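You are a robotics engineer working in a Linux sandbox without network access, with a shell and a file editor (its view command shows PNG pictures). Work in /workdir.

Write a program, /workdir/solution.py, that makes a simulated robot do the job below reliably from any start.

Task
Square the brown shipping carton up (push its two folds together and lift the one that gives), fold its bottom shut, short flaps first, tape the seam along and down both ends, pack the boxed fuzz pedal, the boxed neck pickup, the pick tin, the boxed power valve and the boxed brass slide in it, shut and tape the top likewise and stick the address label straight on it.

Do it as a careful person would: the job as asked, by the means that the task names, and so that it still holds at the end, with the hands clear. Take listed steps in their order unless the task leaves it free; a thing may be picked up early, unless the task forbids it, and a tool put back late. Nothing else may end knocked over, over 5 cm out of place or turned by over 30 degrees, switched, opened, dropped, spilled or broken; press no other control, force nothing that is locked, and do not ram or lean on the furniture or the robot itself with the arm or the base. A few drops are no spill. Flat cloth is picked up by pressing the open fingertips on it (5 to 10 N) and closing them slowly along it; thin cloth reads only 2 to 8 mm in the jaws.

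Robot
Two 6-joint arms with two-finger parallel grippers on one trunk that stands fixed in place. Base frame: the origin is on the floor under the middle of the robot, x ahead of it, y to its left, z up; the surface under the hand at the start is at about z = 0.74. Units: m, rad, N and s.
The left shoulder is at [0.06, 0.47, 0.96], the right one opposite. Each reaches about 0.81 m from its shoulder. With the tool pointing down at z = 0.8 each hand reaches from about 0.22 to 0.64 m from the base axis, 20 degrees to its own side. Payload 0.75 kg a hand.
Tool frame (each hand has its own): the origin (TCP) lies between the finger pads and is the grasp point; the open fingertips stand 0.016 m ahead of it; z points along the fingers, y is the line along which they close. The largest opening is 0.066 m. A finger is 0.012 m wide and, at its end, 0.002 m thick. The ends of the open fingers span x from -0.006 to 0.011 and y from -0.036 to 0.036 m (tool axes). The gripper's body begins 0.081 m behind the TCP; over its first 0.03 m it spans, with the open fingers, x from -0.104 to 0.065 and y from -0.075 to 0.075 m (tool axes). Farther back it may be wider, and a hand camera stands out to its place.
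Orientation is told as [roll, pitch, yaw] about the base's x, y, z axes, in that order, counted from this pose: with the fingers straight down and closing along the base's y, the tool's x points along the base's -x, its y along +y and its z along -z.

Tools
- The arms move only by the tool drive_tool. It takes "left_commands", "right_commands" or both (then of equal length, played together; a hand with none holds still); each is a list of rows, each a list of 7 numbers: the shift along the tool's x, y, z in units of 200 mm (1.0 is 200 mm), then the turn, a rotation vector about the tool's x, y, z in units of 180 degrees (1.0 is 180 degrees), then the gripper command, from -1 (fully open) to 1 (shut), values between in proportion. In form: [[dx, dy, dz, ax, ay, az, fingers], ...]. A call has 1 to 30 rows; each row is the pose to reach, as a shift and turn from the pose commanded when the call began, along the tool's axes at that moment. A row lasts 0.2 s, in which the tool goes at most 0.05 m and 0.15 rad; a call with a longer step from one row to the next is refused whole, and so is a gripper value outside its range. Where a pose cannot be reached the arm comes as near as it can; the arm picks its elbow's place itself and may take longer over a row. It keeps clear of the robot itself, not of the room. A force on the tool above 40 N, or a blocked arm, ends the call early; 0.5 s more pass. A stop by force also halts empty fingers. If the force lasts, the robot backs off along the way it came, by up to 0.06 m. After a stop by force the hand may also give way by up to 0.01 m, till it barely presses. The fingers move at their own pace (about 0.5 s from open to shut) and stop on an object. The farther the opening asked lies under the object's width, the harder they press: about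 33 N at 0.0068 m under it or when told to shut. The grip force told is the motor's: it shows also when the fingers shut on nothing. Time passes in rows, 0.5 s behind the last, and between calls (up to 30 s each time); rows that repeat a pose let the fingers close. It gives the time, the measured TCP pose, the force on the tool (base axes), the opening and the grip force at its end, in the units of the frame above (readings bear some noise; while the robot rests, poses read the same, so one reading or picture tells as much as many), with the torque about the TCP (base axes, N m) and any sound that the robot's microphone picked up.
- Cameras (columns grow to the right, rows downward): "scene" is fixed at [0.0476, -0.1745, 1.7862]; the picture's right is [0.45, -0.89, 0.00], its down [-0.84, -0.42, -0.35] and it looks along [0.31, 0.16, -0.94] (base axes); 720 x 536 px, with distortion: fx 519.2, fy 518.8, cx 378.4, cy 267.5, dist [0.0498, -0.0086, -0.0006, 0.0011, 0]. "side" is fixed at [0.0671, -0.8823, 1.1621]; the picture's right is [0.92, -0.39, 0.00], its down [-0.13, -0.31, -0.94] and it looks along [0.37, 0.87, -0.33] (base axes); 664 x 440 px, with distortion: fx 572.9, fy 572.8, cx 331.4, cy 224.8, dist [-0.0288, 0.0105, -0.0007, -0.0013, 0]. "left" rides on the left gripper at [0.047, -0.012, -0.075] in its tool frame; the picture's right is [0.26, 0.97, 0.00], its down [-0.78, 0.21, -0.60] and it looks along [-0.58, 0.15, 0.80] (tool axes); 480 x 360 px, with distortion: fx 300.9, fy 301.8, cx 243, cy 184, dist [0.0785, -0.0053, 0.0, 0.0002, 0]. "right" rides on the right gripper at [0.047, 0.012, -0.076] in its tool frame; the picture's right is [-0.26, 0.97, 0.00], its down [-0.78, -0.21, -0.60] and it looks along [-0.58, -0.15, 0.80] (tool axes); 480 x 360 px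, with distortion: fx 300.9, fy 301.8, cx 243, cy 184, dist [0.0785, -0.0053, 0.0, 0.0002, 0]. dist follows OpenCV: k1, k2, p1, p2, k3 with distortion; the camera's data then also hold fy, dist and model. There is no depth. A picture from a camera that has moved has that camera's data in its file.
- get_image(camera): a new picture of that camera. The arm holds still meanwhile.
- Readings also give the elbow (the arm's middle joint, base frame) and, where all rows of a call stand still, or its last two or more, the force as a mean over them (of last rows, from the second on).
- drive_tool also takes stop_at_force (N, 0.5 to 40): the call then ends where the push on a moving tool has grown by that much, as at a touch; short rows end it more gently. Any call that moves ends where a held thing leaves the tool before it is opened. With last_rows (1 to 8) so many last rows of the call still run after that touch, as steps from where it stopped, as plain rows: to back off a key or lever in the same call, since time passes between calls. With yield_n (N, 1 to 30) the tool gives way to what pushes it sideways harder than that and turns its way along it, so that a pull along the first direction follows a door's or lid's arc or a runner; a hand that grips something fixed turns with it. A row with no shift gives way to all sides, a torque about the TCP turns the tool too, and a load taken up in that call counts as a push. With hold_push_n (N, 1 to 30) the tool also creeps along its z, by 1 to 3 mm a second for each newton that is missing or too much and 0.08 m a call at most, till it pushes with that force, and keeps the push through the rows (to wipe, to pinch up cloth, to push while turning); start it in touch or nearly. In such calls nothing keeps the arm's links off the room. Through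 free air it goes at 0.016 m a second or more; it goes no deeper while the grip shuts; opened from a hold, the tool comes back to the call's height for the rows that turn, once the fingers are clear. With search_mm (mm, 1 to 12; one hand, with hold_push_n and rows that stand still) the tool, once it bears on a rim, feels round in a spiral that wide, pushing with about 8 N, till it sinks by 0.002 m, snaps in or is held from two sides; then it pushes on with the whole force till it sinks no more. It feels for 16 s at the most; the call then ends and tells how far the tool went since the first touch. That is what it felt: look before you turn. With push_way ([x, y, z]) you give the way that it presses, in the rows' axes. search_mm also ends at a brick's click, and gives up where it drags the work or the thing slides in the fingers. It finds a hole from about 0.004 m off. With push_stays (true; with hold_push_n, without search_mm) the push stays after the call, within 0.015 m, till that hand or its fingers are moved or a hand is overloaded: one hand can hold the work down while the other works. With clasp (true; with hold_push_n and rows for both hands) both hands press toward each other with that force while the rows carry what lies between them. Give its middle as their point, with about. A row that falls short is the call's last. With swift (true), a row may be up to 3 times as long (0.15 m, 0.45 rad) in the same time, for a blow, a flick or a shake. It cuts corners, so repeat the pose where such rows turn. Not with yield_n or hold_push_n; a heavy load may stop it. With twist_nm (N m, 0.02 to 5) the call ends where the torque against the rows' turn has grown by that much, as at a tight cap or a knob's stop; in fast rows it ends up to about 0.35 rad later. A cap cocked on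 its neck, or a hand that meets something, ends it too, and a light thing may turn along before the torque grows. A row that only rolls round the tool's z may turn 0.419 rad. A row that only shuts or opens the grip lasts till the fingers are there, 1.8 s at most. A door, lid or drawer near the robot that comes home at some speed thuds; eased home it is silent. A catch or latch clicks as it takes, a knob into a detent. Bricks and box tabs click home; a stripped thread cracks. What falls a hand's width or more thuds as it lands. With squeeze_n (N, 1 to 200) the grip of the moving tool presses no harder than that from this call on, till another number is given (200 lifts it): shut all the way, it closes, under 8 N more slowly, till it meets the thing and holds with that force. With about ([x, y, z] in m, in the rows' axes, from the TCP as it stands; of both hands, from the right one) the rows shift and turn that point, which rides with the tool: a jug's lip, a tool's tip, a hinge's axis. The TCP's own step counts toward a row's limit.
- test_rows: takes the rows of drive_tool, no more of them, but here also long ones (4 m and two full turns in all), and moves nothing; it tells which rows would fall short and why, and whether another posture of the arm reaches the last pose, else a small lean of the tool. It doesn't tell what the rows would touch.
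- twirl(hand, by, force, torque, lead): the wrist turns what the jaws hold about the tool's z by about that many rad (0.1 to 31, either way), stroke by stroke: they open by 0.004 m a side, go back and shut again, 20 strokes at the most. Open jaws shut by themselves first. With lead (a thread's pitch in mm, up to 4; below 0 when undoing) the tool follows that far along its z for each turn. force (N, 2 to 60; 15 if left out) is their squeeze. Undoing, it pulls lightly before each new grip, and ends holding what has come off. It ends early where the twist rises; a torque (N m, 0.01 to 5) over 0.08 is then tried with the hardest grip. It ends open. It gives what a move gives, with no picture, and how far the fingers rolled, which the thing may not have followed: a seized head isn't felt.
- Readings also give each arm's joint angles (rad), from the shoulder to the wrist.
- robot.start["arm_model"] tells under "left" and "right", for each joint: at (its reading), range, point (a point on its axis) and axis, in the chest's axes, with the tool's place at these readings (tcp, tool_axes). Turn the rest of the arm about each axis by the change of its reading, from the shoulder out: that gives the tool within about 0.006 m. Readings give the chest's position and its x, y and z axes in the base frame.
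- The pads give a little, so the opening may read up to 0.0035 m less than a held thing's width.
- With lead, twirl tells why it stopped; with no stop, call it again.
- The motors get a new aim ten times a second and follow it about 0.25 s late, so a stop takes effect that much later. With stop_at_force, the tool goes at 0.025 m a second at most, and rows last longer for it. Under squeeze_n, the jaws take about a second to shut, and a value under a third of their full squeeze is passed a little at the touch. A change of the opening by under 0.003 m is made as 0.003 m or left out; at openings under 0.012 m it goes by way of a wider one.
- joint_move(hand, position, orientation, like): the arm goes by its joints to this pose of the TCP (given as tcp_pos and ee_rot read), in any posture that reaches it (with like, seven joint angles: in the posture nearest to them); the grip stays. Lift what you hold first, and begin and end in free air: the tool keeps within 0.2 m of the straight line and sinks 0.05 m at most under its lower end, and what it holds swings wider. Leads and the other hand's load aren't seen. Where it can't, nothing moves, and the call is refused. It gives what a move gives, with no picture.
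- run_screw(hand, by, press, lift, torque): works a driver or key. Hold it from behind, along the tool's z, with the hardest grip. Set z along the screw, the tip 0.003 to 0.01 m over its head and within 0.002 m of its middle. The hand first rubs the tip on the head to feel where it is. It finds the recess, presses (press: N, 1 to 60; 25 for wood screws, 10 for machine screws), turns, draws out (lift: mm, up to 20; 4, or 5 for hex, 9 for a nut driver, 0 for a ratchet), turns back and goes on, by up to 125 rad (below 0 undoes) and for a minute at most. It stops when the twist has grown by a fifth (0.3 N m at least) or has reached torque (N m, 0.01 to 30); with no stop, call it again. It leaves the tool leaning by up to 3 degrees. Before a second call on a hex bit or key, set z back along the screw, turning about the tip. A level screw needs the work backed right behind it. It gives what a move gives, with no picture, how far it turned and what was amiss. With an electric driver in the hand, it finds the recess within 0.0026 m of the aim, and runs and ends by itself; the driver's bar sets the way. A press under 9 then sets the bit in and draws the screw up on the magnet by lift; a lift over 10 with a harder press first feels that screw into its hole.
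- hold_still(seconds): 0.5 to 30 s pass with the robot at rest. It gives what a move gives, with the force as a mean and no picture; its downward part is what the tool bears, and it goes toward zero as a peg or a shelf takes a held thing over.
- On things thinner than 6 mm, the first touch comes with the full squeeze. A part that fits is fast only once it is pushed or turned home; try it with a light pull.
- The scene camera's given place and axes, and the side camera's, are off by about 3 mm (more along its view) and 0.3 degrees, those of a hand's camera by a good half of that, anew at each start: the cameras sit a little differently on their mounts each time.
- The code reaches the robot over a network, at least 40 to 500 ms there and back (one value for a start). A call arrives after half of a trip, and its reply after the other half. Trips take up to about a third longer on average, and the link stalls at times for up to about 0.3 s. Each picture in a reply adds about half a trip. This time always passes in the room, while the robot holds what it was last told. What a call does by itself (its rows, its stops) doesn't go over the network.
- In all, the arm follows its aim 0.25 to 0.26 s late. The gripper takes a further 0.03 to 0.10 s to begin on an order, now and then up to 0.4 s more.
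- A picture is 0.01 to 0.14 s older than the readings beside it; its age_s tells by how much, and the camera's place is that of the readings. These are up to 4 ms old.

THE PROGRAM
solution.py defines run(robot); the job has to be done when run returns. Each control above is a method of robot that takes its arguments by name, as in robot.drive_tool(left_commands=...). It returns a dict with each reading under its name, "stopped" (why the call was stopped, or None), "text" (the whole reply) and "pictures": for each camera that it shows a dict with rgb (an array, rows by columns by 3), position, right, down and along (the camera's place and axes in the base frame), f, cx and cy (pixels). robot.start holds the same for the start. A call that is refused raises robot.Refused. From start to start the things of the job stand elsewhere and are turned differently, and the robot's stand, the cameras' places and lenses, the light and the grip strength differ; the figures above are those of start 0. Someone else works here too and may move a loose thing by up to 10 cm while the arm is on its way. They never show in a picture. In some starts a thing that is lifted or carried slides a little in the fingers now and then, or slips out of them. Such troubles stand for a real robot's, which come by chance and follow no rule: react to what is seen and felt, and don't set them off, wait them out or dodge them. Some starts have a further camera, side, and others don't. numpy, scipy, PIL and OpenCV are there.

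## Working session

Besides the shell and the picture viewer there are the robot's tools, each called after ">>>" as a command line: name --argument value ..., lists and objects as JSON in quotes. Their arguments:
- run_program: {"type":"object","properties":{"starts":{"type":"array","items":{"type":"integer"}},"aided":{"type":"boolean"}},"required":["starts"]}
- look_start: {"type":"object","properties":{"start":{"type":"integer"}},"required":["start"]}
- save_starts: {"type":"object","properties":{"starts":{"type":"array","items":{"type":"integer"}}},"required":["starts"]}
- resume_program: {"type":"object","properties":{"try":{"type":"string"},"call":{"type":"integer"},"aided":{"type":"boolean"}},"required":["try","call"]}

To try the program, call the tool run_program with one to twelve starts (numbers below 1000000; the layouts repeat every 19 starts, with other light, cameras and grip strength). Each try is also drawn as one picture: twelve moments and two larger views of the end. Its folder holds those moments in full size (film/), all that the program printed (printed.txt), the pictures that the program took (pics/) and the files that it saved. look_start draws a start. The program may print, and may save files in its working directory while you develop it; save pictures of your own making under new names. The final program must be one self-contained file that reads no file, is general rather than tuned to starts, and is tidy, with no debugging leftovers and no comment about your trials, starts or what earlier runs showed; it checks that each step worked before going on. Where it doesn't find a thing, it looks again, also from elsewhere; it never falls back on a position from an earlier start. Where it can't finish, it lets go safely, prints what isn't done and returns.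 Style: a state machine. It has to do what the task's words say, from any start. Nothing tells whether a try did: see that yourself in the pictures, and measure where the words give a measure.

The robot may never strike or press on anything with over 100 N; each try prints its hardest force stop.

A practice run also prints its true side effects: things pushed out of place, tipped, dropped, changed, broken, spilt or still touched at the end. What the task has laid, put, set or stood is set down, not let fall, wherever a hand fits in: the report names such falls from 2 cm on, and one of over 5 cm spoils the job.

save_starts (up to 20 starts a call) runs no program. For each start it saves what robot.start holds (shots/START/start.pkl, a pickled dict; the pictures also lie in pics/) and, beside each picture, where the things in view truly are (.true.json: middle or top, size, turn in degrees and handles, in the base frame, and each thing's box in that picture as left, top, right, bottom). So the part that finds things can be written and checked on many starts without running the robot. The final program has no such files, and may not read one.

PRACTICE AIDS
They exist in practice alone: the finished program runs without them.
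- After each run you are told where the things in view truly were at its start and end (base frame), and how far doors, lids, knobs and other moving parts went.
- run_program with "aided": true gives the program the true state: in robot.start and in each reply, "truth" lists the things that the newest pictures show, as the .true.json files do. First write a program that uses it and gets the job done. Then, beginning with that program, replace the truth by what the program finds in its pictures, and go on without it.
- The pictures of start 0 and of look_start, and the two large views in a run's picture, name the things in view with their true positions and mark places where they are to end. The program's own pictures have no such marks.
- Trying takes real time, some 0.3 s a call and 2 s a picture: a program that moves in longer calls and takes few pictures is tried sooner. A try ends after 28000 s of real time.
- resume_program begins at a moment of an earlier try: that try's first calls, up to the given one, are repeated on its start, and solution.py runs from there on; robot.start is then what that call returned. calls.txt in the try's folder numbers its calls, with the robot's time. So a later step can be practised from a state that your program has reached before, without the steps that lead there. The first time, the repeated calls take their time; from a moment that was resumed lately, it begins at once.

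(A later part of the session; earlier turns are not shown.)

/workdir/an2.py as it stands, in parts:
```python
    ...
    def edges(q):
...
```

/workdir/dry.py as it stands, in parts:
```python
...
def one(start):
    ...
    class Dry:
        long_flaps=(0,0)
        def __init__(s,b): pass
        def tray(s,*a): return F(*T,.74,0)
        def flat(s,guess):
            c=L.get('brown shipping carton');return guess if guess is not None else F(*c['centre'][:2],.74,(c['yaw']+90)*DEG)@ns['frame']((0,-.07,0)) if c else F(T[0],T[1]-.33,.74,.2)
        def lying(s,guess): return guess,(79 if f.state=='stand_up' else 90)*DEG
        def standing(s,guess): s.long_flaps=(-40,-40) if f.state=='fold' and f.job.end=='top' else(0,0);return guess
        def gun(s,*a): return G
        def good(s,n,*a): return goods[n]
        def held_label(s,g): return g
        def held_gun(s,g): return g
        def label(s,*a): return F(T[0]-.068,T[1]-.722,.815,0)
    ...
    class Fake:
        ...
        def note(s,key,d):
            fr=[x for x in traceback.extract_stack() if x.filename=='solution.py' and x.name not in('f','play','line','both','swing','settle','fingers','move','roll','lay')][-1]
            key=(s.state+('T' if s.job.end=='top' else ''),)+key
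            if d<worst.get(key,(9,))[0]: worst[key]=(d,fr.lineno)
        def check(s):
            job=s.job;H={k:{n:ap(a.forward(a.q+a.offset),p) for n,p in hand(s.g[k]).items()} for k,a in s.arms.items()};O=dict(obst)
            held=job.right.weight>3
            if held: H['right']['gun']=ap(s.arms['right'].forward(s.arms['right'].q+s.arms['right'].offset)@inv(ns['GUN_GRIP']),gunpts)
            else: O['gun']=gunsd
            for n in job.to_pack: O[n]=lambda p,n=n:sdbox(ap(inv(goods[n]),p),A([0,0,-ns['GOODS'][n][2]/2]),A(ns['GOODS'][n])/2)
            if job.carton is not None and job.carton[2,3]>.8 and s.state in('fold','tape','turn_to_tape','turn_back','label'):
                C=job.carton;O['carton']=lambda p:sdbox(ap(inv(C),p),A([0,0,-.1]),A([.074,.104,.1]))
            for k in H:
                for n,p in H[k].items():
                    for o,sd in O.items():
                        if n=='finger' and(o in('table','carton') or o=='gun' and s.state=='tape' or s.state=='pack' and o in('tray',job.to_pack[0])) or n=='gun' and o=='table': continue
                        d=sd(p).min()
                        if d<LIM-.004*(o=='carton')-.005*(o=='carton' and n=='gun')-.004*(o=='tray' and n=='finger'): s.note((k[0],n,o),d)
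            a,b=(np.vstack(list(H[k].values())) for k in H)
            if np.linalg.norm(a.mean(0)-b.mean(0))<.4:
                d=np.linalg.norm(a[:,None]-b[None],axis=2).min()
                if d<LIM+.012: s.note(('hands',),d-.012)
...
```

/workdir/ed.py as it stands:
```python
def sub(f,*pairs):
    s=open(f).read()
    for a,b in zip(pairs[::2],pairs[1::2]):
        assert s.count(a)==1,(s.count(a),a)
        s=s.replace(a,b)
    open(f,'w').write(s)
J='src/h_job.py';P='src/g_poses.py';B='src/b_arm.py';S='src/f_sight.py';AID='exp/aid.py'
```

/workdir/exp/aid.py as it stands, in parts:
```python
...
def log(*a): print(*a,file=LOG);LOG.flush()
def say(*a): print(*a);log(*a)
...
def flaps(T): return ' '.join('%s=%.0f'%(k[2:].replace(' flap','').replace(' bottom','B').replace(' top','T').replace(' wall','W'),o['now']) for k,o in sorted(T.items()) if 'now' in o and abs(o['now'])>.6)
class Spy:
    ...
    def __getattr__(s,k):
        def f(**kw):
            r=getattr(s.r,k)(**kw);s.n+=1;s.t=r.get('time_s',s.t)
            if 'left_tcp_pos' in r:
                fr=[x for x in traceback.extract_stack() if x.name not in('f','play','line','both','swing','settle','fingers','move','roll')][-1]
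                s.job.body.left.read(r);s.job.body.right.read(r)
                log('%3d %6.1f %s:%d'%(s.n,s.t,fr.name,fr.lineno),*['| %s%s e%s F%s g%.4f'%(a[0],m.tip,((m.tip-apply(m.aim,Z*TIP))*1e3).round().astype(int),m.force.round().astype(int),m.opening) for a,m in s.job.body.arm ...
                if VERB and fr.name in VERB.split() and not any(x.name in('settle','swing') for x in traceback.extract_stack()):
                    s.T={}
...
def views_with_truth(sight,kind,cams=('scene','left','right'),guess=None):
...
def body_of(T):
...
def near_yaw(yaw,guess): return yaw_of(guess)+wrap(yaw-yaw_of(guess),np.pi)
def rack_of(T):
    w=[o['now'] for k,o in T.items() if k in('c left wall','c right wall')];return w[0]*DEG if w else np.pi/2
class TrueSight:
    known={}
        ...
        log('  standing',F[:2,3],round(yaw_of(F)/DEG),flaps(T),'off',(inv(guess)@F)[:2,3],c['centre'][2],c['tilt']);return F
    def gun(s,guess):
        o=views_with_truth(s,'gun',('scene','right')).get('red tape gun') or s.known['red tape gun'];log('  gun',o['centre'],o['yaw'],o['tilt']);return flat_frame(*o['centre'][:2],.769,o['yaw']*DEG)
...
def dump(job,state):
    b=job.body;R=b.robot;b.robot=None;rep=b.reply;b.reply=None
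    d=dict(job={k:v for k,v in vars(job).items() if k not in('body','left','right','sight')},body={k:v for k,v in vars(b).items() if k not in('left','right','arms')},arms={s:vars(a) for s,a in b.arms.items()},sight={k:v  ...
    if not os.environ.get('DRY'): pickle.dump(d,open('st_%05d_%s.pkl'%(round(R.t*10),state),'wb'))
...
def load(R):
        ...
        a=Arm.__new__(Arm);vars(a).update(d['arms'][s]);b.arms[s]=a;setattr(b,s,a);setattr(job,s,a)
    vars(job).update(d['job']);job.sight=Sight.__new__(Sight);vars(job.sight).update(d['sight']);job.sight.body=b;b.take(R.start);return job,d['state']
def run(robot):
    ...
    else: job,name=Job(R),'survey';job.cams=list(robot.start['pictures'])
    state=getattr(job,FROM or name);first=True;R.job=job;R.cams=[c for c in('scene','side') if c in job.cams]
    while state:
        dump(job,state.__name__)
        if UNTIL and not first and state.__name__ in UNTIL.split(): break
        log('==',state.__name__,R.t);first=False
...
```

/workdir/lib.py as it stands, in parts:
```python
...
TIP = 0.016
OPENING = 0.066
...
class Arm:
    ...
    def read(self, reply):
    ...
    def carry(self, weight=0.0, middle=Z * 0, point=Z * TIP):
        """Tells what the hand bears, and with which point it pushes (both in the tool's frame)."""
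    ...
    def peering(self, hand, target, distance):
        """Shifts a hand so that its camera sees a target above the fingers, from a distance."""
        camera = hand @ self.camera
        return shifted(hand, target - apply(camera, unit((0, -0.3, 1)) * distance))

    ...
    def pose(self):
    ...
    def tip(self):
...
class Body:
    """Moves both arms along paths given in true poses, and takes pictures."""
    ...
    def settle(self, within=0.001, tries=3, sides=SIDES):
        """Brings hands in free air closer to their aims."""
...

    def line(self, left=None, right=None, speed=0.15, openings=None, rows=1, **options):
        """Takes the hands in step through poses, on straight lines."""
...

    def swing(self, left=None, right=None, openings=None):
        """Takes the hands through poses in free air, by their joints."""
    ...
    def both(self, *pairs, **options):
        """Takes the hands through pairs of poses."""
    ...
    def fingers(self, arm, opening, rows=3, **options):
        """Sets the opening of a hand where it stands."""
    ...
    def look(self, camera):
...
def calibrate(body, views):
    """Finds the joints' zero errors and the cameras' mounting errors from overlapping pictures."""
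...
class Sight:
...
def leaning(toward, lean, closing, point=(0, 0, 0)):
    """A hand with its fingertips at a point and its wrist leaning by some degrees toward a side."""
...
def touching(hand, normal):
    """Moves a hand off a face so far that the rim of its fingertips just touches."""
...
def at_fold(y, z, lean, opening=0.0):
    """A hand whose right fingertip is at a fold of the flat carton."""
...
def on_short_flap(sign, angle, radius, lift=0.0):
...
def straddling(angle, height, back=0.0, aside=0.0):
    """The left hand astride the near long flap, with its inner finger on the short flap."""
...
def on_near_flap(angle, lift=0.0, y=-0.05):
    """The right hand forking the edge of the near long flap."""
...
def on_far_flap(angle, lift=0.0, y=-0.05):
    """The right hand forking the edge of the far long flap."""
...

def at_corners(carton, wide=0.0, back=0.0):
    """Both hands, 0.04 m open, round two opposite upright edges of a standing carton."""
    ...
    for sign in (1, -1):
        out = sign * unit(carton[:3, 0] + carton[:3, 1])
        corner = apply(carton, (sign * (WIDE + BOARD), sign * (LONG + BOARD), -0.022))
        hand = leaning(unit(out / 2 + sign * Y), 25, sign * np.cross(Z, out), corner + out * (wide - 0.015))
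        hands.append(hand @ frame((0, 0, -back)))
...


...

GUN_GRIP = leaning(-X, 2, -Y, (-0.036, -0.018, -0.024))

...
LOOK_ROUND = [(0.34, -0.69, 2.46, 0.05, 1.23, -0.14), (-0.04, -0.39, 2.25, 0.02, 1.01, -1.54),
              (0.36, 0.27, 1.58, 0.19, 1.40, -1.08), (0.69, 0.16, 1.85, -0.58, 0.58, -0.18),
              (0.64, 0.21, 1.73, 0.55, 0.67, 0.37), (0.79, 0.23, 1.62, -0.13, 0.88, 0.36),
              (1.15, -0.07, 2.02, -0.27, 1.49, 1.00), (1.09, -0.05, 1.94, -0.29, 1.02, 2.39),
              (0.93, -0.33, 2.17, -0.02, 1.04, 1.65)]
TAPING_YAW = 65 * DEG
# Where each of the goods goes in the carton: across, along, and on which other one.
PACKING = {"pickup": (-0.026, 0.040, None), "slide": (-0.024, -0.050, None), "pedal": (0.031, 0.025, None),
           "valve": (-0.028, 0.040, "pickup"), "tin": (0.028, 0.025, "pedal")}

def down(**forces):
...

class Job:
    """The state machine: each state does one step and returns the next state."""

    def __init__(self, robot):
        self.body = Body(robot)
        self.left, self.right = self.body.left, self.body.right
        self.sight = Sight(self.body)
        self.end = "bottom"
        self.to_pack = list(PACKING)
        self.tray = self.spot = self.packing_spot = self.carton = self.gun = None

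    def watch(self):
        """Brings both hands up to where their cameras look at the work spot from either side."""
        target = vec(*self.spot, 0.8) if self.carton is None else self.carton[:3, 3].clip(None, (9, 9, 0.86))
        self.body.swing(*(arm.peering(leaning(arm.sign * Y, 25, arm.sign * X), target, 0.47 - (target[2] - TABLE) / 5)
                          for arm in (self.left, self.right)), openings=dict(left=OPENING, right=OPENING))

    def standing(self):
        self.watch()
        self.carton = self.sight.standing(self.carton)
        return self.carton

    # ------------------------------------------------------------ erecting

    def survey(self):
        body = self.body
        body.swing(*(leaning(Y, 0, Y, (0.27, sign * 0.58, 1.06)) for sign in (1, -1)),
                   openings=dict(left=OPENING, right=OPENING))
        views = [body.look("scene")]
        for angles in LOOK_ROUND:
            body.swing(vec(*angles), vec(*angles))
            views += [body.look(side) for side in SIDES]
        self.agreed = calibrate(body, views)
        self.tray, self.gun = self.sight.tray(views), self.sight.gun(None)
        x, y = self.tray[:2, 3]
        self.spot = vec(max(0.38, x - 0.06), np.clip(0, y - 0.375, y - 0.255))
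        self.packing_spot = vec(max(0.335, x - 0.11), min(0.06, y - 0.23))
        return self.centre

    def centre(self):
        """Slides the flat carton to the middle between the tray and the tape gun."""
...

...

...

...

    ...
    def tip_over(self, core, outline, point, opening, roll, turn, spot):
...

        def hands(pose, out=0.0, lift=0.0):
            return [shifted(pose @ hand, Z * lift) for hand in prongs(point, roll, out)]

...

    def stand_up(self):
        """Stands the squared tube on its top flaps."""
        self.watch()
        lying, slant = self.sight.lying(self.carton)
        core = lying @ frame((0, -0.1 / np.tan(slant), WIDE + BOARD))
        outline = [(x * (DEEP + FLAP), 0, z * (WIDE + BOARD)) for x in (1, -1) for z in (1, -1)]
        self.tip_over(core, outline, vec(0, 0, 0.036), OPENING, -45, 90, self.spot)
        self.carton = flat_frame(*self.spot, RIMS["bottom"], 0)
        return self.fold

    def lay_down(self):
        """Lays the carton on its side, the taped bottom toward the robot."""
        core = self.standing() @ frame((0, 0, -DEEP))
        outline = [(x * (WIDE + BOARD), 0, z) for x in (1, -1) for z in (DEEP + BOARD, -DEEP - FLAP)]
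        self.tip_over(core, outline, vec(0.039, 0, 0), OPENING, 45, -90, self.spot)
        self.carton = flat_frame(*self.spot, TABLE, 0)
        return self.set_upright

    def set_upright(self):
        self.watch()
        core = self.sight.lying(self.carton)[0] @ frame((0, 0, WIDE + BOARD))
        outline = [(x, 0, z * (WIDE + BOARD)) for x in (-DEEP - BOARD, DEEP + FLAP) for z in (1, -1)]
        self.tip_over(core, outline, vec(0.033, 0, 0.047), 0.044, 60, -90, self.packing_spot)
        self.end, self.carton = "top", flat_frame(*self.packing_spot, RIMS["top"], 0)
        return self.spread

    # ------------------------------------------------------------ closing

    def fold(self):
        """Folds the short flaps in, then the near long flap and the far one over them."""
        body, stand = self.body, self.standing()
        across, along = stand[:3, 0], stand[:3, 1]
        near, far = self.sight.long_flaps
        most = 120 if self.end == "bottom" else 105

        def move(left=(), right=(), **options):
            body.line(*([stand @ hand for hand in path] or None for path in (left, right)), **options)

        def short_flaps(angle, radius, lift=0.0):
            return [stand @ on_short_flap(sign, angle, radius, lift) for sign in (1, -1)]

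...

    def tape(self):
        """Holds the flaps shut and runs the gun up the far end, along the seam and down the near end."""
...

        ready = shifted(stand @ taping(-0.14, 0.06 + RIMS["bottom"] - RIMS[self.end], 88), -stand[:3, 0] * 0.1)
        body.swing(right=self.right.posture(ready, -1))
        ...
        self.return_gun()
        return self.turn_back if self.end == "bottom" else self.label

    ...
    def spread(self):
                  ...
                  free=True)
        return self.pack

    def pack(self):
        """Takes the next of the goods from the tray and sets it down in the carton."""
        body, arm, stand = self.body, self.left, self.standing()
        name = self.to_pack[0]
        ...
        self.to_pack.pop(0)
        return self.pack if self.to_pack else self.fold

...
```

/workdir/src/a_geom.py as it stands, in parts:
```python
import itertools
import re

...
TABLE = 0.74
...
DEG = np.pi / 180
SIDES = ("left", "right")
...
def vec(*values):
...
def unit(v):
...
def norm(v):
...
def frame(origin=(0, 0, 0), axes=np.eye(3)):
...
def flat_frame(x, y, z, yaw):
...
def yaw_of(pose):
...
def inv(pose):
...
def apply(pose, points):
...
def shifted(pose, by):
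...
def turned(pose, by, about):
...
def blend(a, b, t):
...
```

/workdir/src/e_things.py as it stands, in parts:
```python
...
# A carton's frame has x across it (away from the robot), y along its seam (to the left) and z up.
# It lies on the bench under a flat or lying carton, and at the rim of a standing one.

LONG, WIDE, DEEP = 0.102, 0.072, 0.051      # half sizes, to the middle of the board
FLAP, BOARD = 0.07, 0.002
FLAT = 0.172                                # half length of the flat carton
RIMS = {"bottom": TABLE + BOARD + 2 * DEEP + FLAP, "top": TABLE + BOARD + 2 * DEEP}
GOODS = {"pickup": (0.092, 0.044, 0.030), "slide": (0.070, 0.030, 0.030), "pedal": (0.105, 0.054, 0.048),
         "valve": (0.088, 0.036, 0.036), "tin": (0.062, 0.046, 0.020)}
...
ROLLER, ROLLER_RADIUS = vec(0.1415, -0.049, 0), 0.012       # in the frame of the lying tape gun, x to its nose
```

View /workdir/v/a.png

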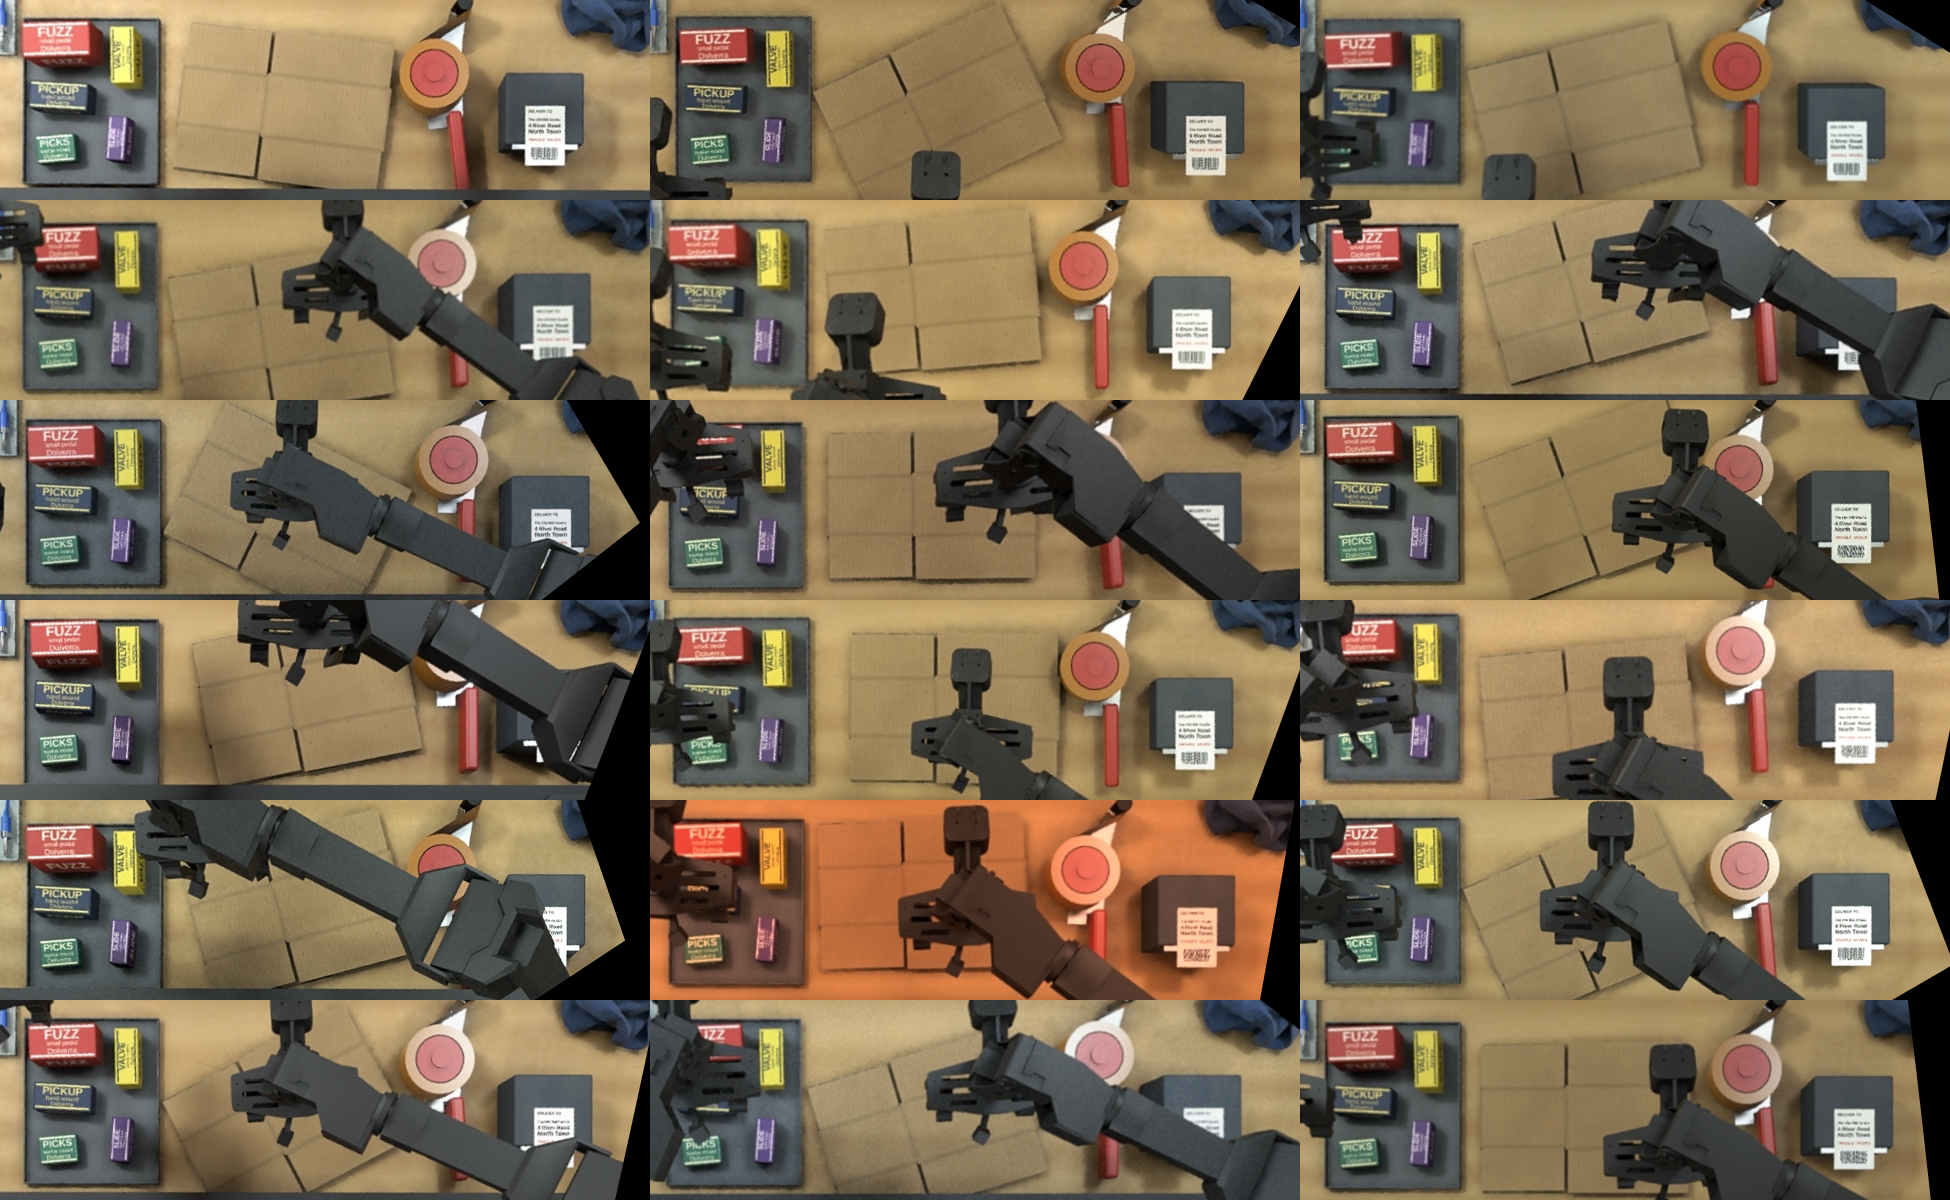

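```bash
cd /workdir; cp -r src old/src_069; cp exp/aid.py old/aid_069.py; python3 - <<'E'
from ed import *
sub('src/a_geom.py','import itertools\n','import collections\nimport itertools\n')
sub(B,'''unit((0, -0.3, 1))''','''unit((-0.03, -0.22, 1))''',
'''    def line(self, left=None''','''    def bear(self, arm, push):
        """Lets a hand follow what gives way under it, till it pushes as hard as asked."""
        for _ in range(3):
            ahead = (arm.tip - apply(arm.aim, Z * TIP)) @ unit(push)
            if abs(ahead) < 0.0015 and norm(arm.push - push) < 0.1:
                break
            self.line(**{arm.side: shifted(arm.aim, unit(push) * ahead)}, rows=2, pushes={arm.side: push})

    def line(self, left=None''')
sub('src/e_things.py','''# It lies on the bench under a flat or lying carton, and at the rim of a standing one.
''','''# It lies on the bench under the middle of a lying carton, and at the rim of a standing one.
# Stances: lying as an open "tube" (flat at rack 0), "bottom" up, on its "side" with the bottom shut, "top" up.
# Rack is the angle between the walls; flaps tells how far the near, far, left and right one are folded in (degrees).

Carton = collections.namedtuple("Carton", "stance pose rack flaps", defaults=(90, (0, 0, 0, 0)))
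''','''FLAT = 0.172                                # half length of the flat carton
RIMS = {"bottom": TABLE + BOARD + 2 * DEEP + FLAP, "top": TABLE + BOARD + 2 * DEEP}
''','''LEVELS = {"tube": TABLE, "bottom": TABLE + 2 * DEEP + FLAP, "side": TABLE, "top": TABLE + BOARD + 2 * DEEP}
''')
sub(P,'''def at_corners(carton, wide=0.0, back=0.0):''','''def at_corners(carton, diagonal, wide=0.0, back=0.0):''',
'''unit(carton[:3, 0] + carton[:3, 1])''','''unit(diagonal * carton[:3, 0] + carton[:3, 1])''',
'''(sign * (WIDE + BOARD), sign * (LONG + BOARD), -0.022)''','''(sign * diagonal * (WIDE + BOARD), sign * (LONG + BOARD), -0.022)''',
'''(-0.036, -0.018, -0.024))''','''(-0.043, -0.018, -0.028))        # the fingertips against the rear of its side plate''')
s=open(J).read()
head=s[:s.index('class Job:')]
body='''class Job:
    """The state machine: each state does one step and returns the next state."""

    def __init__(self, robot):
        self.body = Body(robot)
        self.left, self.right = self.body.left, self.body.right
        self.sight = Sight(self.body)
        self.to_pack, self.taped, self.labelled = list(PACKING), set(), False
        self.tray = self.spots = self.carton = self.expected = self.gun = None

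    def expect(self, stance, pose, **shape):
        self.expected = Carton(stance, flat_frame(*pose[:2, 3], LEVELS[stance], yaw_of(pose)), **shape)
        return self.inspect

    def placed(self, spot, across=0.02, along=0.02, turn=10):
        miss = inv(self.spots[spot]) @ self.carton.pose
        return abs(miss[0, 3]) < across and abs(miss[1, 3]) < along and abs(yaw_of(miss)) < turn * DEG

    def watch(self):
        """Brings both hands up to where their cameras look at the carton from either side."""
        target = np.minimum(self.expected.pose[:3, 3], (0.45, 9, 0.86))
        self.body.swing(*(arm.peering(leaning(arm.sign * Y, 25, arm.sign * X), target, 0.47 - (target[2] - TABLE) / 5)
                          for arm in (self.left, self.right)), openings=dict(left=OPENING, right=OPENING))

    def survey(self):
        """Looks round to calibrate the arms, and lays out the work spots between the tray and the tape gun."""
        body = self.body
        body.swing(*(leaning(Y, 0, Y, (0.27, sign * 0.58, 1.06)) for sign in (1, -1)),
                   openings=dict(left=OPENING, right=OPENING))
        views = [body.look("scene")]
        for angles in LOOK_ROUND:
            body.swing(vec(*angles), vec(*angles))
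            views += [body.look(side) for side in SIDES]
        self.agreed = calibrate(body, views)
        self.tray, self.gun = self.sight.tray(views), self.sight.gun(None)
        x, y = self.tray[:2, 3]
        middle = max(0.38, x - 0.06), np.clip(0, y - 0.375, y - 0.255), TABLE
        self.spots = {"flat": flat_frame(max(0.325, x - 0.09), y - 0.305, TABLE, 0),
                      "bottom": flat_frame(*middle, 0), "taping": flat_frame(*middle, TAPING_YAW),
                      "top": flat_frame(max(0.335, x - 0.11), min(0.06, y - 0.23), TABLE, 0)}
        return self.expect("tube", flat_frame(x, y - 0.325, TABLE, 0), rack=2)

    def inspect(self):
        """Looks at the carton and goes on with the step that it is ready for."""
        self.watch()
        self.carton = self.expected = self.sight.carton(self.expected, self.carton)
        stance, _, rack, (near, far, left, right) = self.carton
        if stance == "tube":
            if rack > 68:
                return self.stand_up
            return self.square if rack > 10 or self.placed("flat", 0.015, 0.005, 3) else self.centre
        if stance == "side":
            return self.set_upright
        if stance in self.taped and min(near, far) > 78:
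            if stance == "top":
                return None if self.labelled else self.label
            return self.lay_down if self.placed("bottom") else self.turn_back
        if min(near, far) > 30:
            return self.tape if self.placed("taping", 0.015, 0.015, 6) else self.turn_to_tape
        if not self.placed(stance) or abs(rack - 90) > 5.5:
            return self.true_up
        if stance == "top" and self.to_pack:
            return self.pack if max(near, far) < -22 else self.spread
        return self.fold_long if near > 36 and min(left, right) > 75 else self.fold_short

    # ------------------------------------------------------------ erecting

    def centre(self):
        """Slides the flat carton to the middle between the tray and the tape gun."""
        body, flat, goal = self.body, self.carton.pose, self.spots["flat"]

        def on_top(carton, lift=0.0):
            return [leaning(sign * Y, 24, Y, apply(carton, (0, sign * 0.115, 0.009 + lift))) for sign in (1, -1)]

        body.swing(*on_top(flat, 0.09), openings=dict(left=0, right=0))
        body.both(on_top(flat, 0.02), free=True)
        body.both(on_top(flat), speed=0.05, rows=4, pushes=down(left=4, right=4))
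        body.both(*(on_top(blend(flat, goal, t)) for t in (0.25, 0.5, 0.75, 1)), speed=0.08,
                  pushes=down(left=4, right=4))
        body.both(on_top(goal, 0.02), on_top(goal, 0.09), free=True)
        return self.expect("tube", goal, rack=2)

    def square(self):
        """Pushes the folds together, lifts the right one, and leans the tube over so that it stays square."""
        body, start = self.body, self.carton.rack if self.carton.rack > 6 else 2
        flat = self.carton.pose @ frame((np.clip(self.gun[0, 3] - 0.042 - self.carton.pose[0, 3], -0.035, 0), 0, 0))
        along, fork = flat[:3, 1], 0.026
        half, rise = LONG + 0.07 * np.cos(start * DEG), 0.14 * np.sin(start * DEG) - 0.005

        def hands(y_left, z_left, y_right, z_right, opening=0.0, lean=22):
            return flat @ at_fold(y_left, z_left, lean), flat @ at_fold(y_right, z_right, -15, opening)

        def apart(by, z):
            return hands(half + by, z, -half - by, z + rise)

        body.swing(*apart(0.01, 0.12), openings=dict(left=0, right=0))
        body.both(apart(0.01, 0.06), free=True)
        body.both(apart(0.01, 0.012), speed=0.1, free=True)
        body.both(apart(0.01, -0.003), speed=0.03)
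        low = self.left.tip[2] - TABLE + 0.0025
        high = self.right.tip[2] - TABLE + 0.0078 if start == 2 else rise + 0.005
        body.both(hands(half + 0.01, low + 0.004, -half - 0.01, high + 0.012), speed=0.05, free=True)
        body.both(hands(half + 0.008, low + 0.003, -half - 0.007, high + 0.008, fork), speed=0.05, free=True,
                  openings=dict(right=fork))
        body.both(hands(half + 0.007, low, -half - 0.006, high, fork), speed=0.02, free=True)
        body.settle(0.0007)
        fork = self.right.opening
        body.both(hands(half - 0.002, low, -half + 0.006, high, fork), speed=0.02)
        y_left = apply(inv(flat), self.left.tip)[1]
        y_right = apply(inv(flat) @ self.right.pose, (0, -fork / 2, TIP))[1]
        for angle, force in SQUARING:
            if angle < start:
                continue
            cos, sin = np.cos(angle * DEG), np.sin(angle * DEG)
            inward, downward = unit(vec(0.2 + 0.14 * cos, 0.14 * sin)) * force
            closed = np.cos(start * DEG) - cos
            body.both(hands(y_left - 0.12 * closed, low + np.interp(angle, (7, 32), (0, 0.004)),
                            y_right + 0.02 * closed, high - rise + 0.14 * sin - 0.005,
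                            fork, np.interp(angle, (55, 88), (22, 43))), speed=0.08, rows=3,
                      pushes=dict(left=-along * inward, right=along * inward - Z * downward))
        top = flat @ at_fold(y_right + 0.02 * closed, high - rise + 0.139, 4, fork)
        body.line(right=top, rows=5, pushes=dict(right=along - Z * 7))
        body.line(left=[shifted(self.left.aim, along * 0.02 + Z * 0.03), shifted(self.left.aim, along * 0.09 + Z * 0.2)],
                  free=True)

        def over(angle):
            hand = turned(top, flat[:3, 0] * (angle - 88) * DEG / 2, apply(top, Z * TIP))
            return shifted(hand, 0.14 * (along * (np.cos(88 * DEG) - np.cos(angle * DEG)) + Z * (np.sin(angle * DEG) - 1)))

        body.line(right=[over(94), over(100)], speed=0.06, pushes=dict(right=along * 2 - Z * 3))
        body.line(right=[over(angle) for angle in range(106, 137, 6)], speed=0.06, pushes=dict(right=along * 2 - Z * 3))
        body.line(right=[shifted(self.right.pose, Z * 0.03 - along * 0.02),
                         shifted(self.right.pose, Z * 0.09 - along * 0.1)], speed=0.05)
        return self.expect("tube", self.carton.pose @ frame((0, y_left - 0.12 * closed - LONG - 0.016, 0)), rack=79)

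    def tip_over(self, core, outline, point, opening, roll, turn, goal):
        """Clasps the carton by its ends, gives it a quarter turn about its seam and sets it down at a goal."""
        body = self.body
'''
a=s.index('\n        def hands(pose, out=0.0, lift=0.0):');b=s.index('    def stand_up(self)')
body+=s[a:b]+'''    def stand_up(self):
        """Stands the squared tube on its top flaps."""
        core = self.carton.pose @ frame((0, -0.03 / np.tan(self.carton.rack * DEG), WIDE + BOARD))
        outline = [(x * (DEEP + FLAP), 0, z * (WIDE + BOARD)) for x in (1, -1) for z in (1, -1)]
        self.tip_over(core, outline, vec(0, 0, 0.036), OPENING, -45, 90, self.spots["bottom"])
        return self.expect("bottom", self.spots["bottom"], rack=87)

    def lay_down(self):
        """Lays the carton on its side, the taped bottom toward the robot."""
        outline = [(x * (WIDE + BOARD), 0, z) for x in (1, -1) for z in (DEEP + BOARD, -DEEP - FLAP)]
        self.tip_over(self.carton.pose @ frame((0, 0, -DEEP)), outline, vec(0.039, 0, 0), OPENING, 45, -90,
                      self.spots["bottom"])
        return self.expect("side", self.spots["bottom"])

    def set_upright(self):
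        outline = [(x, 0, z * (WIDE + BOARD)) for x in (-DEEP - BOARD, DEEP + FLAP) for z in (1, -1)]
        self.tip_over(self.carton.pose @ frame((0, 0, WIDE + BOARD)), outline, vec(0.033, 0, 0.047), 0.044, 60, -90,
                      self.spots["top"])
        return self.expect("top", self.spots["top"])

    def turn(self, spot, diagonal=1, squeeze=0.001):
        """Brings the standing carton to a spot by two of its upright edges."""
        body, stand = self.body, self.carton.pose
        goal = shifted(self.spots[spot], Z * (stand[2, 3] - TABLE))
        wide = 0.025 + 0.05 * abs(np.cos(self.carton.rack * DEG))
        body.swing(*at_corners(stand, diagonal, wide, 0.07), openings=dict(left=0.04, right=0.04))
        body.both(at_corners(stand, diagonal, wide), free=True)
        body.settle()
        body.both(at_corners(stand, diagonal, -squeeze), speed=0.05)
        body.both(*(at_corners(blend(stand, goal, share), diagonal, -squeeze) for share in np.linspace(0, 1, 9)[1:]),
                  speed=0.12)
        body.both(at_corners(goal, diagonal, 0.02), at_corners(goal, diagonal, 0.02, 0.09), free=True)
        return self.expect(self.carton.stance, goal, flaps=self.carton.flaps)

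    def true_up(self):
        """Squares the standing carton by its long diagonal and sets it straight."""
        if self.carton.rack < 87 and abs(yaw_of(self.carton.pose)) < 30 * DEG:
            return self.turn(self.carton.stance, -1, 0.005)
        return self.turn(self.carton.stance)

    def turn_to_tape(self):
        return self.turn("taping")

    def turn_back(self):
        return self.turn("bottom")

    # ------------------------------------------------------------ closing

    def move(self, left=(), right=(), **options):
        """Takes the hands through poses given in the carton's frame."""
        self.body.line(*([self.carton.pose @ hand for hand in path] or None for path in (left, right)), **options)

    def fold_short(self):
        """Folds the short flaps in, and the near long flap over them to keep them down."""
        body, move, (stance, stand, _, (near, far, *shorts)) = self.body, self.move, self.carton
        most, start = 120 if stance == "bottom" else 105, max(0, min(shorts) - 5)

        def short_flaps(angle, radius, lift=0.0):
            return [stand @ on_short_flap(sign, angle, radius, lift) for sign in (1, -1)]

        body.swing(*(shifted(hand, Z * 0.05) for hand in short_flaps(start, 0.055, 0.08)), openings=dict(left=0, right=0))
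        body.both(short_flaps(start, 0.055, 0.03), free=True)
        body.settle()
        body.both(*(short_flaps(angle, 0.055 - angle / 8000) for angle in np.linspace(start, most, 9)), speed=0.08,
                  pushes=down(left=3, right=3))
        move([on_short_flap(1, 90, 0.045, 0.002), on_short_flap(1, 55, 0.05, 0.02)],
             [on_short_flap(-1, most - 12, 0.042)], speed=0.12, pushes=down(right=3))

        aside, roll = max(0, FLAP * np.sin(-near * DEG) - 0.007), np.clip(near, 0, 30)
        over = straddling(roll, 0.0, 0.0, aside)
        move([shifted(on_short_flap(1, 55, 0.05, 0.02), Y * 0.06), shifted(straddling(roll, 0.05, 0, aside), Y * 0.07),
              straddling(roll, 0.045 - aside / 6, 0, aside)], openings=dict(left=0.03), free=True)
        body.settle(sides=["left"])
        if aside:
            move([straddling(0, 0.048)], speed=0.06)
        move([straddling(roll, -0.007)], speed=0.06, pushes=down(left=4))
        move([straddling(max(roll, 12), -0.007), straddling(max(roll, 25), -0.007)], speed=0.08, rows=3,
             openings=dict(left=[0.02, 0.014]), pushes=down(left=4))
        move([straddling(30, -0.006)], rows=5, openings=dict(left=0), pushes=down(left=4), squeeze_n=20)
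        move([straddling(40, -0.006), straddling(52, -0.006)], speed=0.08, pushes=down(left=4))

        move(right=[on_short_flap(-1, 90, 0.042, 0.01), shifted(on_short_flap(-1, 90, 0.042, 0.07), -Y * 0.03),
                    on_near_flap(46, 0.05, -0.1), on_near_flap(46, 0.035)], openings=dict(right=0.032), free=True)
        self.fork_near_flap(46)
        move([straddling(50, -0.006, aside=0.006)], rows=4, openings=dict(left=0.02))
        move([straddling(50, -0.006, 0.02, 0.005)], speed=0.03)
        move([straddling(50, -0.006, 0.09, 0.003)], speed=0.06)
        move(right=[on_near_flap(angle, -0.003) for angle in (60, 70, 80, 92)], speed=0.06, pushes=down(right=8))
        body.line(shifted(self.left.aim, Z * 0.04 + Y * 0.04),
                  [stand @ on_near_flap(70), stand @ on_near_flap(50, 0.005), stand @ on_near_flap(50, 0.06, -0.12)],
                  speed=0.08, openings=dict(right=0.02), free=True)
        return self.expect(stance, stand, flaps=(50, far, 88, 88))

    def fork_near_flap(self, angle):
        """Sets the right hand's fingers down on both sides of the near flap's edge, firmly enough to hold it."""
        self.body.settle(sides=["right"])
        self.move(right=[on_near_flap(angle, 0.003)], speed=0.05)
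        self.move(right=[on_near_flap(angle + 3, -0.002)], rows=4, openings=dict(right=0.014), pushes=down(right=6))
        self.body.bear(self.right, -Z * 6)

    def fold_long(self):
        """Holds the near long flap down and folds the far one in."""
        body, move, (stance, stand, _, (near, far, *_)) = self.body, self.move, self.carton
        across, holding = stand[:3, 0], touching(leaning(Y, 25, Y, (-0.035, 0.045, 0)), Z)
        body.swing(stand @ shifted(holding, (0, 0.07, 0.1)), stand @ on_near_flap(near, 0.06, -0.12),
                   openings=dict(left=0, right=0.032))
        move(right=[on_near_flap(near, 0.035)], free=True)
        self.fork_near_flap(near)
        move(right=[on_near_flap(angle, -0.003) for angle in np.linspace(near, 92, 5)[1:]], speed=0.06,
             pushes=down(right=8))
        move([shifted(holding, Z * 0.04)], free=True)
        body.settle(sides=["left"])
        move([holding], speed=0.06, pushes=down(left=8))
        body.line(right=[shifted(self.right.aim, Z * 0.09), stand @ on_far_flap(far - 8, 0.04),
                         stand @ on_far_flap(far - 8, 0.03)], openings=dict(right=0.05), free=True)
        body.settle(sides=["right"])
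        move(right=[on_far_flap(far - 8)], speed=0.06)
        body.fingers(self.right, 0.028, rows=1)
        for angles, push in ((np.linspace(far, 30, 4), -across * 4), ((45, 60), -across * 3 - Z * 4), ((75, 92), -Z * 8)):
            move(right=[on_far_flap(angle) for angle in angles], speed=0.06, pushes=dict(right=push))
        move([shifted(holding, by) for by in ((-0.01, 0, 0.03), (-0.03, 0, 0.06), (0, 0.1, 0.1))],
             [on_far_flap(60, 0.003), on_far_flap(40, 0.02), on_far_flap(40, 0.06, -0.14)], speed=0.1, free=True)
        return self.expect(stance, stand, flaps=(51, 44, 88, 88))

    def take_gun(self):
        """Grips the handle with the fingertips on the bench and against the side plate, so that it cannot droop."""
        body, arm = self.body, self.right
        body.swing(right=arm.peering(self.gun @ GUN_GRIP, apply(self.gun, (0, 0, 0)), 0.3))
        self.gun = self.sight.gun(self.gun)

        def grip(ahead, lift):
            return self.gun @ shifted(GUN_GRIP, (ahead, 0, lift))

        body.swing(right=grip(-0.009, 0.08), openings=dict(right=0.04))
        body.settle(sides=["right"])
        body.line(right=grip(-0.009, 0.01), speed=0.08, free=True)
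        body.line(right=grip(-0.009, -0.002), speed=0.03, pushes=down(right=3), openings=dict(right=0.034))
        lift = arm.tip[2] - apply(grip(0, 0), Z * TIP)[2] + 0.0015
        body.line(right=grip(-0.009, lift), rows=2)
        body.line(right=grip(0.005, lift), speed=0.03, pushes=dict(right=self.gun[:3, 0] * 2))
        body.fingers(arm, 0, rows=5, squeeze_n=200)
        arm.carry(4.0, apply(inv(GUN_GRIP), (0.02, 0, 0)), apply(inv(GUN_GRIP), ROLLER))
        body.line(right=[grip(0.005, 0.01), grip(0.025, 0.04), grip(0.025, 0.3)], speed=0.12, holding=True)

    def return_gun(self):
        body, grip = self.body, self.gun @ GUN_GRIP
        body.swing(right=shifted(grip, (0.025, 0, 0.3)))
        body.line(right=[shifted(grip, (0.025, 0, 0.04)), shifted(grip, (0.003, 0, 0.02))], speed=0.12, holding=True)
        self.right.carry()
        body.line(right=grip, speed=0.04, rows=5)
        body.fingers(self.right, 0.04, rows=4)
        body.line(right=[shifted(grip, (-0.006, 0, 0.01)), shifted(grip, Z * 0.2)], speed=0.1, free=True)

'''
t=s[s.index('    def tape(self)'):]
def rp(t,*p):
    for a,b in zip(p[::2],p[1::2]):
        assert a in t,a
        t=t.replace(a,b)
    return t
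t=rp(t,'body, stand = self.body, self.standing()','body, stand = self.body, self.carton.pose','body, arm, stand = self.body, self.left, self.standing()','body, arm, stand = self.body, self.left, self.carton.pose',
'RIMS["bottom"] - RIMS[self.end]','LEVELS["bottom"] - stand[2, 3]','RIMS[','LEVELS[',
'''        return self.turn_back if self.end == "bottom" else self.label''','''        self.taped.add(self.carton.stance)
        return self.expect(self.carton.stance, stand, flaps=(90, 90, 90, 90))''',
'''        return self.pack

''','''        return self.expect("top", stand, flaps=(-38, -38, 0, 0))

''','return self.pack if self.to_pack else self.fold','return self.inspect','''        self.standing()
        return None''','''        self.labelled = True
        return self.inspect''')
head=head.replace('TAPING_YAW = 65 * DEG\n','''TAPING_YAW = 65 * DEG
# The force (N) between the folds at each angle (degrees) of the opening carton.
SQUARING = ((2, 8), (4, 15), (7, 17), (11, 17), (16, 14), (23, 11), (32, 8), (45, 6), (60, 5), (75, 4), (90, 4))
''')
open(J,'w').write(head+body.replace("        over = straddling(roll, 0.0, 0.0, aside)\n","")+t)
a=open(AID).read()
i=a.index('    def flat(s,guess)');j=a.index('    def gun(s,guess)')
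a=a[:i]+'''    def carton(s,expected,last):
        T=views_with_truth(s,'carton',guess=tuple(expected));C=true_carton(T,expected)
        log('  carton',C.stance,C.pose[:2,3],round(yaw_of(C.pose)/DEG),round(C.rack),np.round(C.flaps),'off',(inv(expected.pose)@C.pose)[:2,3],T.get('c',{}).get('tilt'));return C
'''+a[j:]
a=a.replace('class TrueSight:','''def true_carton(T,guess):
    c=body_of(T);r=rack_of(T);z=c['centre'][2];tilt=c.get('tilt',0);lying=tilt<45 or tilt>135
    now=lambda n,e,d=0: T.get('c %s %s flap'%(n,e),{}).get('now',d)
    stance=('side' if max(now(n,'bottom') for n in('front','back','left','right'))>60 or (guess.stance in('side','bottom') and guess.flaps[0]>60) or guess.stance=='side' else 'tube') if lying else 'bottom' if z>.83 else 'top'
    if 'c left wall' not in T and 'c right wall' not in T: r=np.pi-T['c back wall']['now']*DEG if 'c back wall' in T else guess.rack*DEG
    F=flat_frame(*c['centre'][:2],LEVELS[stance],near_yaw((c['yaw']+90)*DEG,guess.pose))
    if lying: return Carton(stance,F@frame((0,-.072*np.cos(r),0)),r/DEG)
    up=stance=='top';F=F@frame(.072*vec(np.sin(r)*(-1 if up else 1),-np.cos(r),0))
    return Carton(stance,F,180-r/DEG if up else r/DEG,tuple(now(n,stance,d) for n,d in zip((('back','front') if up else('front','back'))+('left','right'),guess.flaps)))
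class TrueSight:''').replace("    long_flaps=(0,0)\n","")
a=a.replace("        dump(job,state.__name__)\n","        if state.__name__!='inspect': dump(job,state.__name__)\n        count[state.__name__]+=1\n        if count[state.__name__]>dict(inspect=60,pack=7).get(state.__name__,4): say('TOO OFTEN',state.__name__);break\n").replace("first=True;R.job=job;","first=True;count=collections.Counter();R.job=job;")
a=a.replace("d=dict(job={k:v for k,v in vars(job).items()","d=dict(job={k:(tuple(v) if isinstance(v,Carton) else v) for k,v in vars(job).items()").replace("    vars(job).update(d['job']);","    vars(job).update({k:Carton(*v) if k in('carton','expected') and v else v for k,v in d['job'].items()});")
open(AID,'w').write(a)
d=open('dry.py').read()
i=d.index('        def flat(s,guess)');j=d.index('        def gun(s,*a)')
d=d[:i]+'''        def carton(s,e,last):
            c=L.get('brown shipping carton')
            if last is None and c: return ns['Carton']('tube',F(*c['centre'][:2],.74,(c['yaw']+90)*DEG)@ns['frame']((0,-.07,0)),2)
            if os.environ.get('RACK') and e.stance=='bottom' and last.stance=='tube': return e._replace(rack=78,pose=e.pose@F(.01,0,0,.2))
            if os.environ.get('RACK') and e.stance=='tube' and e.rack>70 and last.rack<10: return e._replace(rack=50,pose=e.pose@F(.0,0.03,0,.1))
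            if os.environ.get('RACK') and e.flaps[0]==50 and last.flaps[0]<=0: return e._replace(flaps=(24,0,87,78))
            return e
'''+d[j:]
d=d.replace("('T' if s.job.end=='top' else '')","('T' if s.job.carton and s.job.carton.stance=='top' else '')").replace("job.carton[2,3]>.8 and s.state in('fold','tape','turn_to_tape','turn_back','label')","job.carton.pose[2,3]>.8 and s.state in('fold_short','fold_long','tape','label')").replace("C=job.carton;","C=job.carton.pose;").replace("'move','roll','lay')","'move','roll','lay','bear')")
open('dry.py','w').write(d)
E
sed -i "s/'fingers','move','roll')/'fingers','move','roll','bear')/" exp/aid.py; python3 build.py aid; RACK=1 python3 dry.py 0 2 4 8 13
```

```text
start 0 [0.33  0.322] true_up     body.both(*(at_corners(blend(stand, goal, share), diagonal, -squeeze) for share in np.linspace(0, 1, 9)[1:]),
              speed=0.12)
  File "solution.py", line 381, in both
    self.line(*map(list, zip(*pairs)), **options)
  File "solution.py", line 343, in line
    raise Trouble(f"the {side} hand cannot reach along its way")
Trouble: the left hand cannot reach along its way
 {'left': array([  54.,   13.,  108.,   13.,   36., -172.]), 'right': array([  35.,   40.,   62.,   25.,   72., -115.])}
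    square r-finger-gun 2@793; l-q4 15@811
start 2 [0.38  0.222] true_up     body.both(*(at_corners(blend(stand, goal, share), diagonal, -squeeze) for share in np.linspace(0, 1, 9)[1:]),
              speed=0.12)
  File "solution.py", line 381, in both
    self.line(*map(list, zip(*pairs)), **options)
  File "solution.py", line 343, in line
    raise Trouble(f"the {side} hand cannot reach along its way")
Trouble: the left hand cannot reach along its way
 {'left': array([  57.,   17.,  102.,   11.,   38., -167.]), 'right': array([  32.,   36.,   70.,   26.,   70., -120.])}
start 4 [0.48  0.322] true_up   File "solution.py", line 893, in true_up
    return self.turn(self.carton.stance, -1, 0.005)
  File "solution.py", line 881, in turn
    body.swing(*at_corners(stand, diagonal, wide, 0.07), openings=dict(left=0.04, right=0.04))
  File "solution.py", line 359, in swing
    raise Trouble(f"the {side} hand cannot reach its goal")
Trouble: the right hand cannot reach its goal
 {'left': array([ 20.,   0.,  85.,  23.,  86., -69.]), 'right': array([ 23.,  -4.,  89.,  23.,  85., -67.])}
start 8 [0.43  0.422] true_up   File "solution.py", line 893, in true_up
    return self.turn(self.carton.stance, -1, 0.005)
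  File "solution.py", line 881, in turn
    body.swing(*at_corners(stand, diagonal, wide, 0.07), openings=dict(left=0.04, right=0.04))
  File "solution.py", line 359, in swing
    raise Trouble(f"the {side} hand cannot reach its goal")
Trouble: the left hand cannot reach its goal
 {'left': array([ 15., -10.,  96.,  24.,  87., -75.]), 'right': array([ 33.,  -6.,  92.,  21.,  81., -58.])}
start 13 [0.43  0.222] true_up     body.both(*(at_corners(blend(stand, goal, share), diagonal, -squeeze) for share in np.linspace(0, 1, 9)[1:]),
              speed=0.12)
  File "solution.py", line 381, in both
    self.line(*map(list, zip(*pairs)), **options)
  File "solution.py", line 343, in line
    raise Trouble(f"the {side} hand cannot reach along its way")
Trouble: the left hand cannot reach along its way
 {'left': array([  57.,   17.,  102.,   11.,   38., -167.]), 'right': array([  32.,   36.,   70.,   26.,   70., -120.])}
793 body.both(apart(0.01, -0.003), speed=0.03)
811 body.both(hands(y_left - 0.12 * closed, low + np.interp(angle, (7, 32), (0, 0.004)),
```

```bash
cd /workdir; python3 - <<'E'
from ed import *
sub(P,'sign * np.cross(Z, out), corner','diagonal * sign * np.cross(Z, out), corner')
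E
python3 build.py aid; RACK=1 python3 dry.py 0 2 4 8 13 | cut -c1-200
```

```text
start 0 [0.33  0.322] dry ok: 819 s, 372 calls
    square r-finger-gun 2@793; l-q4 15@811
    tape r-d405-platform 1@991; r-gun-platform -0@1002
    set_upright l-cam-slide 6@852
    tapeT r-d405-platform 1@991; r-gun-platform -0@1002
    labelT r-finger-feeder -0@1129; hands 1@1154
start 2 [0.38  0.222] dry ok: 822 s, 373 calls
    labelT r-finger-feeder -0@1129; hands 1@1154
start 4 [0.48  0.322] true_up   File "solution.py", line 893, in true_up
    return self.turn(self.carton.stance, -1, 0.005)
  File "solution.py", line 881, in turn
    body.swing(*at_corners(stand, diagonal, wide, 0.07), openings=dict(left=0.04, right=0.04))
  File "solution.py", line 359, in swing
    raise Trouble(f"the {side} hand cannot reach its goal")
Trouble: the right hand cannot reach its goal
 {'left': array([ 20.,   0.,  85.,  23.,  86., -69.]), 'right': array([ 23.,  -4.,  89.,  23.,  85., -67.])}
start 8 [0.43  0.422] true_up   File "solution.py", line 893, in true_up
    return self.turn(self.carton.stance, -1, 0.005)
  File "solution.py", line 881, in turn
    body.swing(*at_corners(stand, diagonal, wide, 0.07), openings=dict(left=0.04, right=0.04))
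  File "solution.py", line 359, in swing
    raise Trouble(f"the {side} hand cannot reach its goal")
Trouble: the right hand cannot reach its goal
 {'left': array([ 15., -10.,  96.,  24.,  87., -75.]), 'right': array([ 33.,  -6.,  92.,  21.,  81., -58.])}
start 13 [0.43  0.222] dry ok: 823 s, 373 calls
    labelT r-finger-feeder -0@1129; hands 1@1154
793 body.both(apart(0.01, -0.003), speed=0.03)
811 body.both(hands(y_left - 0.12 * closed, low + np.interp(angle, (7, 32), (0, 0.004)),
852 body.both(hands(tipped(1), lift=-0.002), speed=0.04, pushes=squeeze(goal, 6))
991 body.line(right=grip(-0.009, -0.002), speed=0.03, pushes=down(right=3), openings=dict(righ
1002 body.line(right=[shifted(grip, (0.025, 0, 0.04)), shifted(grip, (0.003, 0, 0.02))], speed=
1129 body.line(right=label @ under_label(0, 0.036), speed=0.03)
1154 body.line(right=shifted(hand, Z * 0.007), rows=4, openings=dict(right=[0.016]))
```

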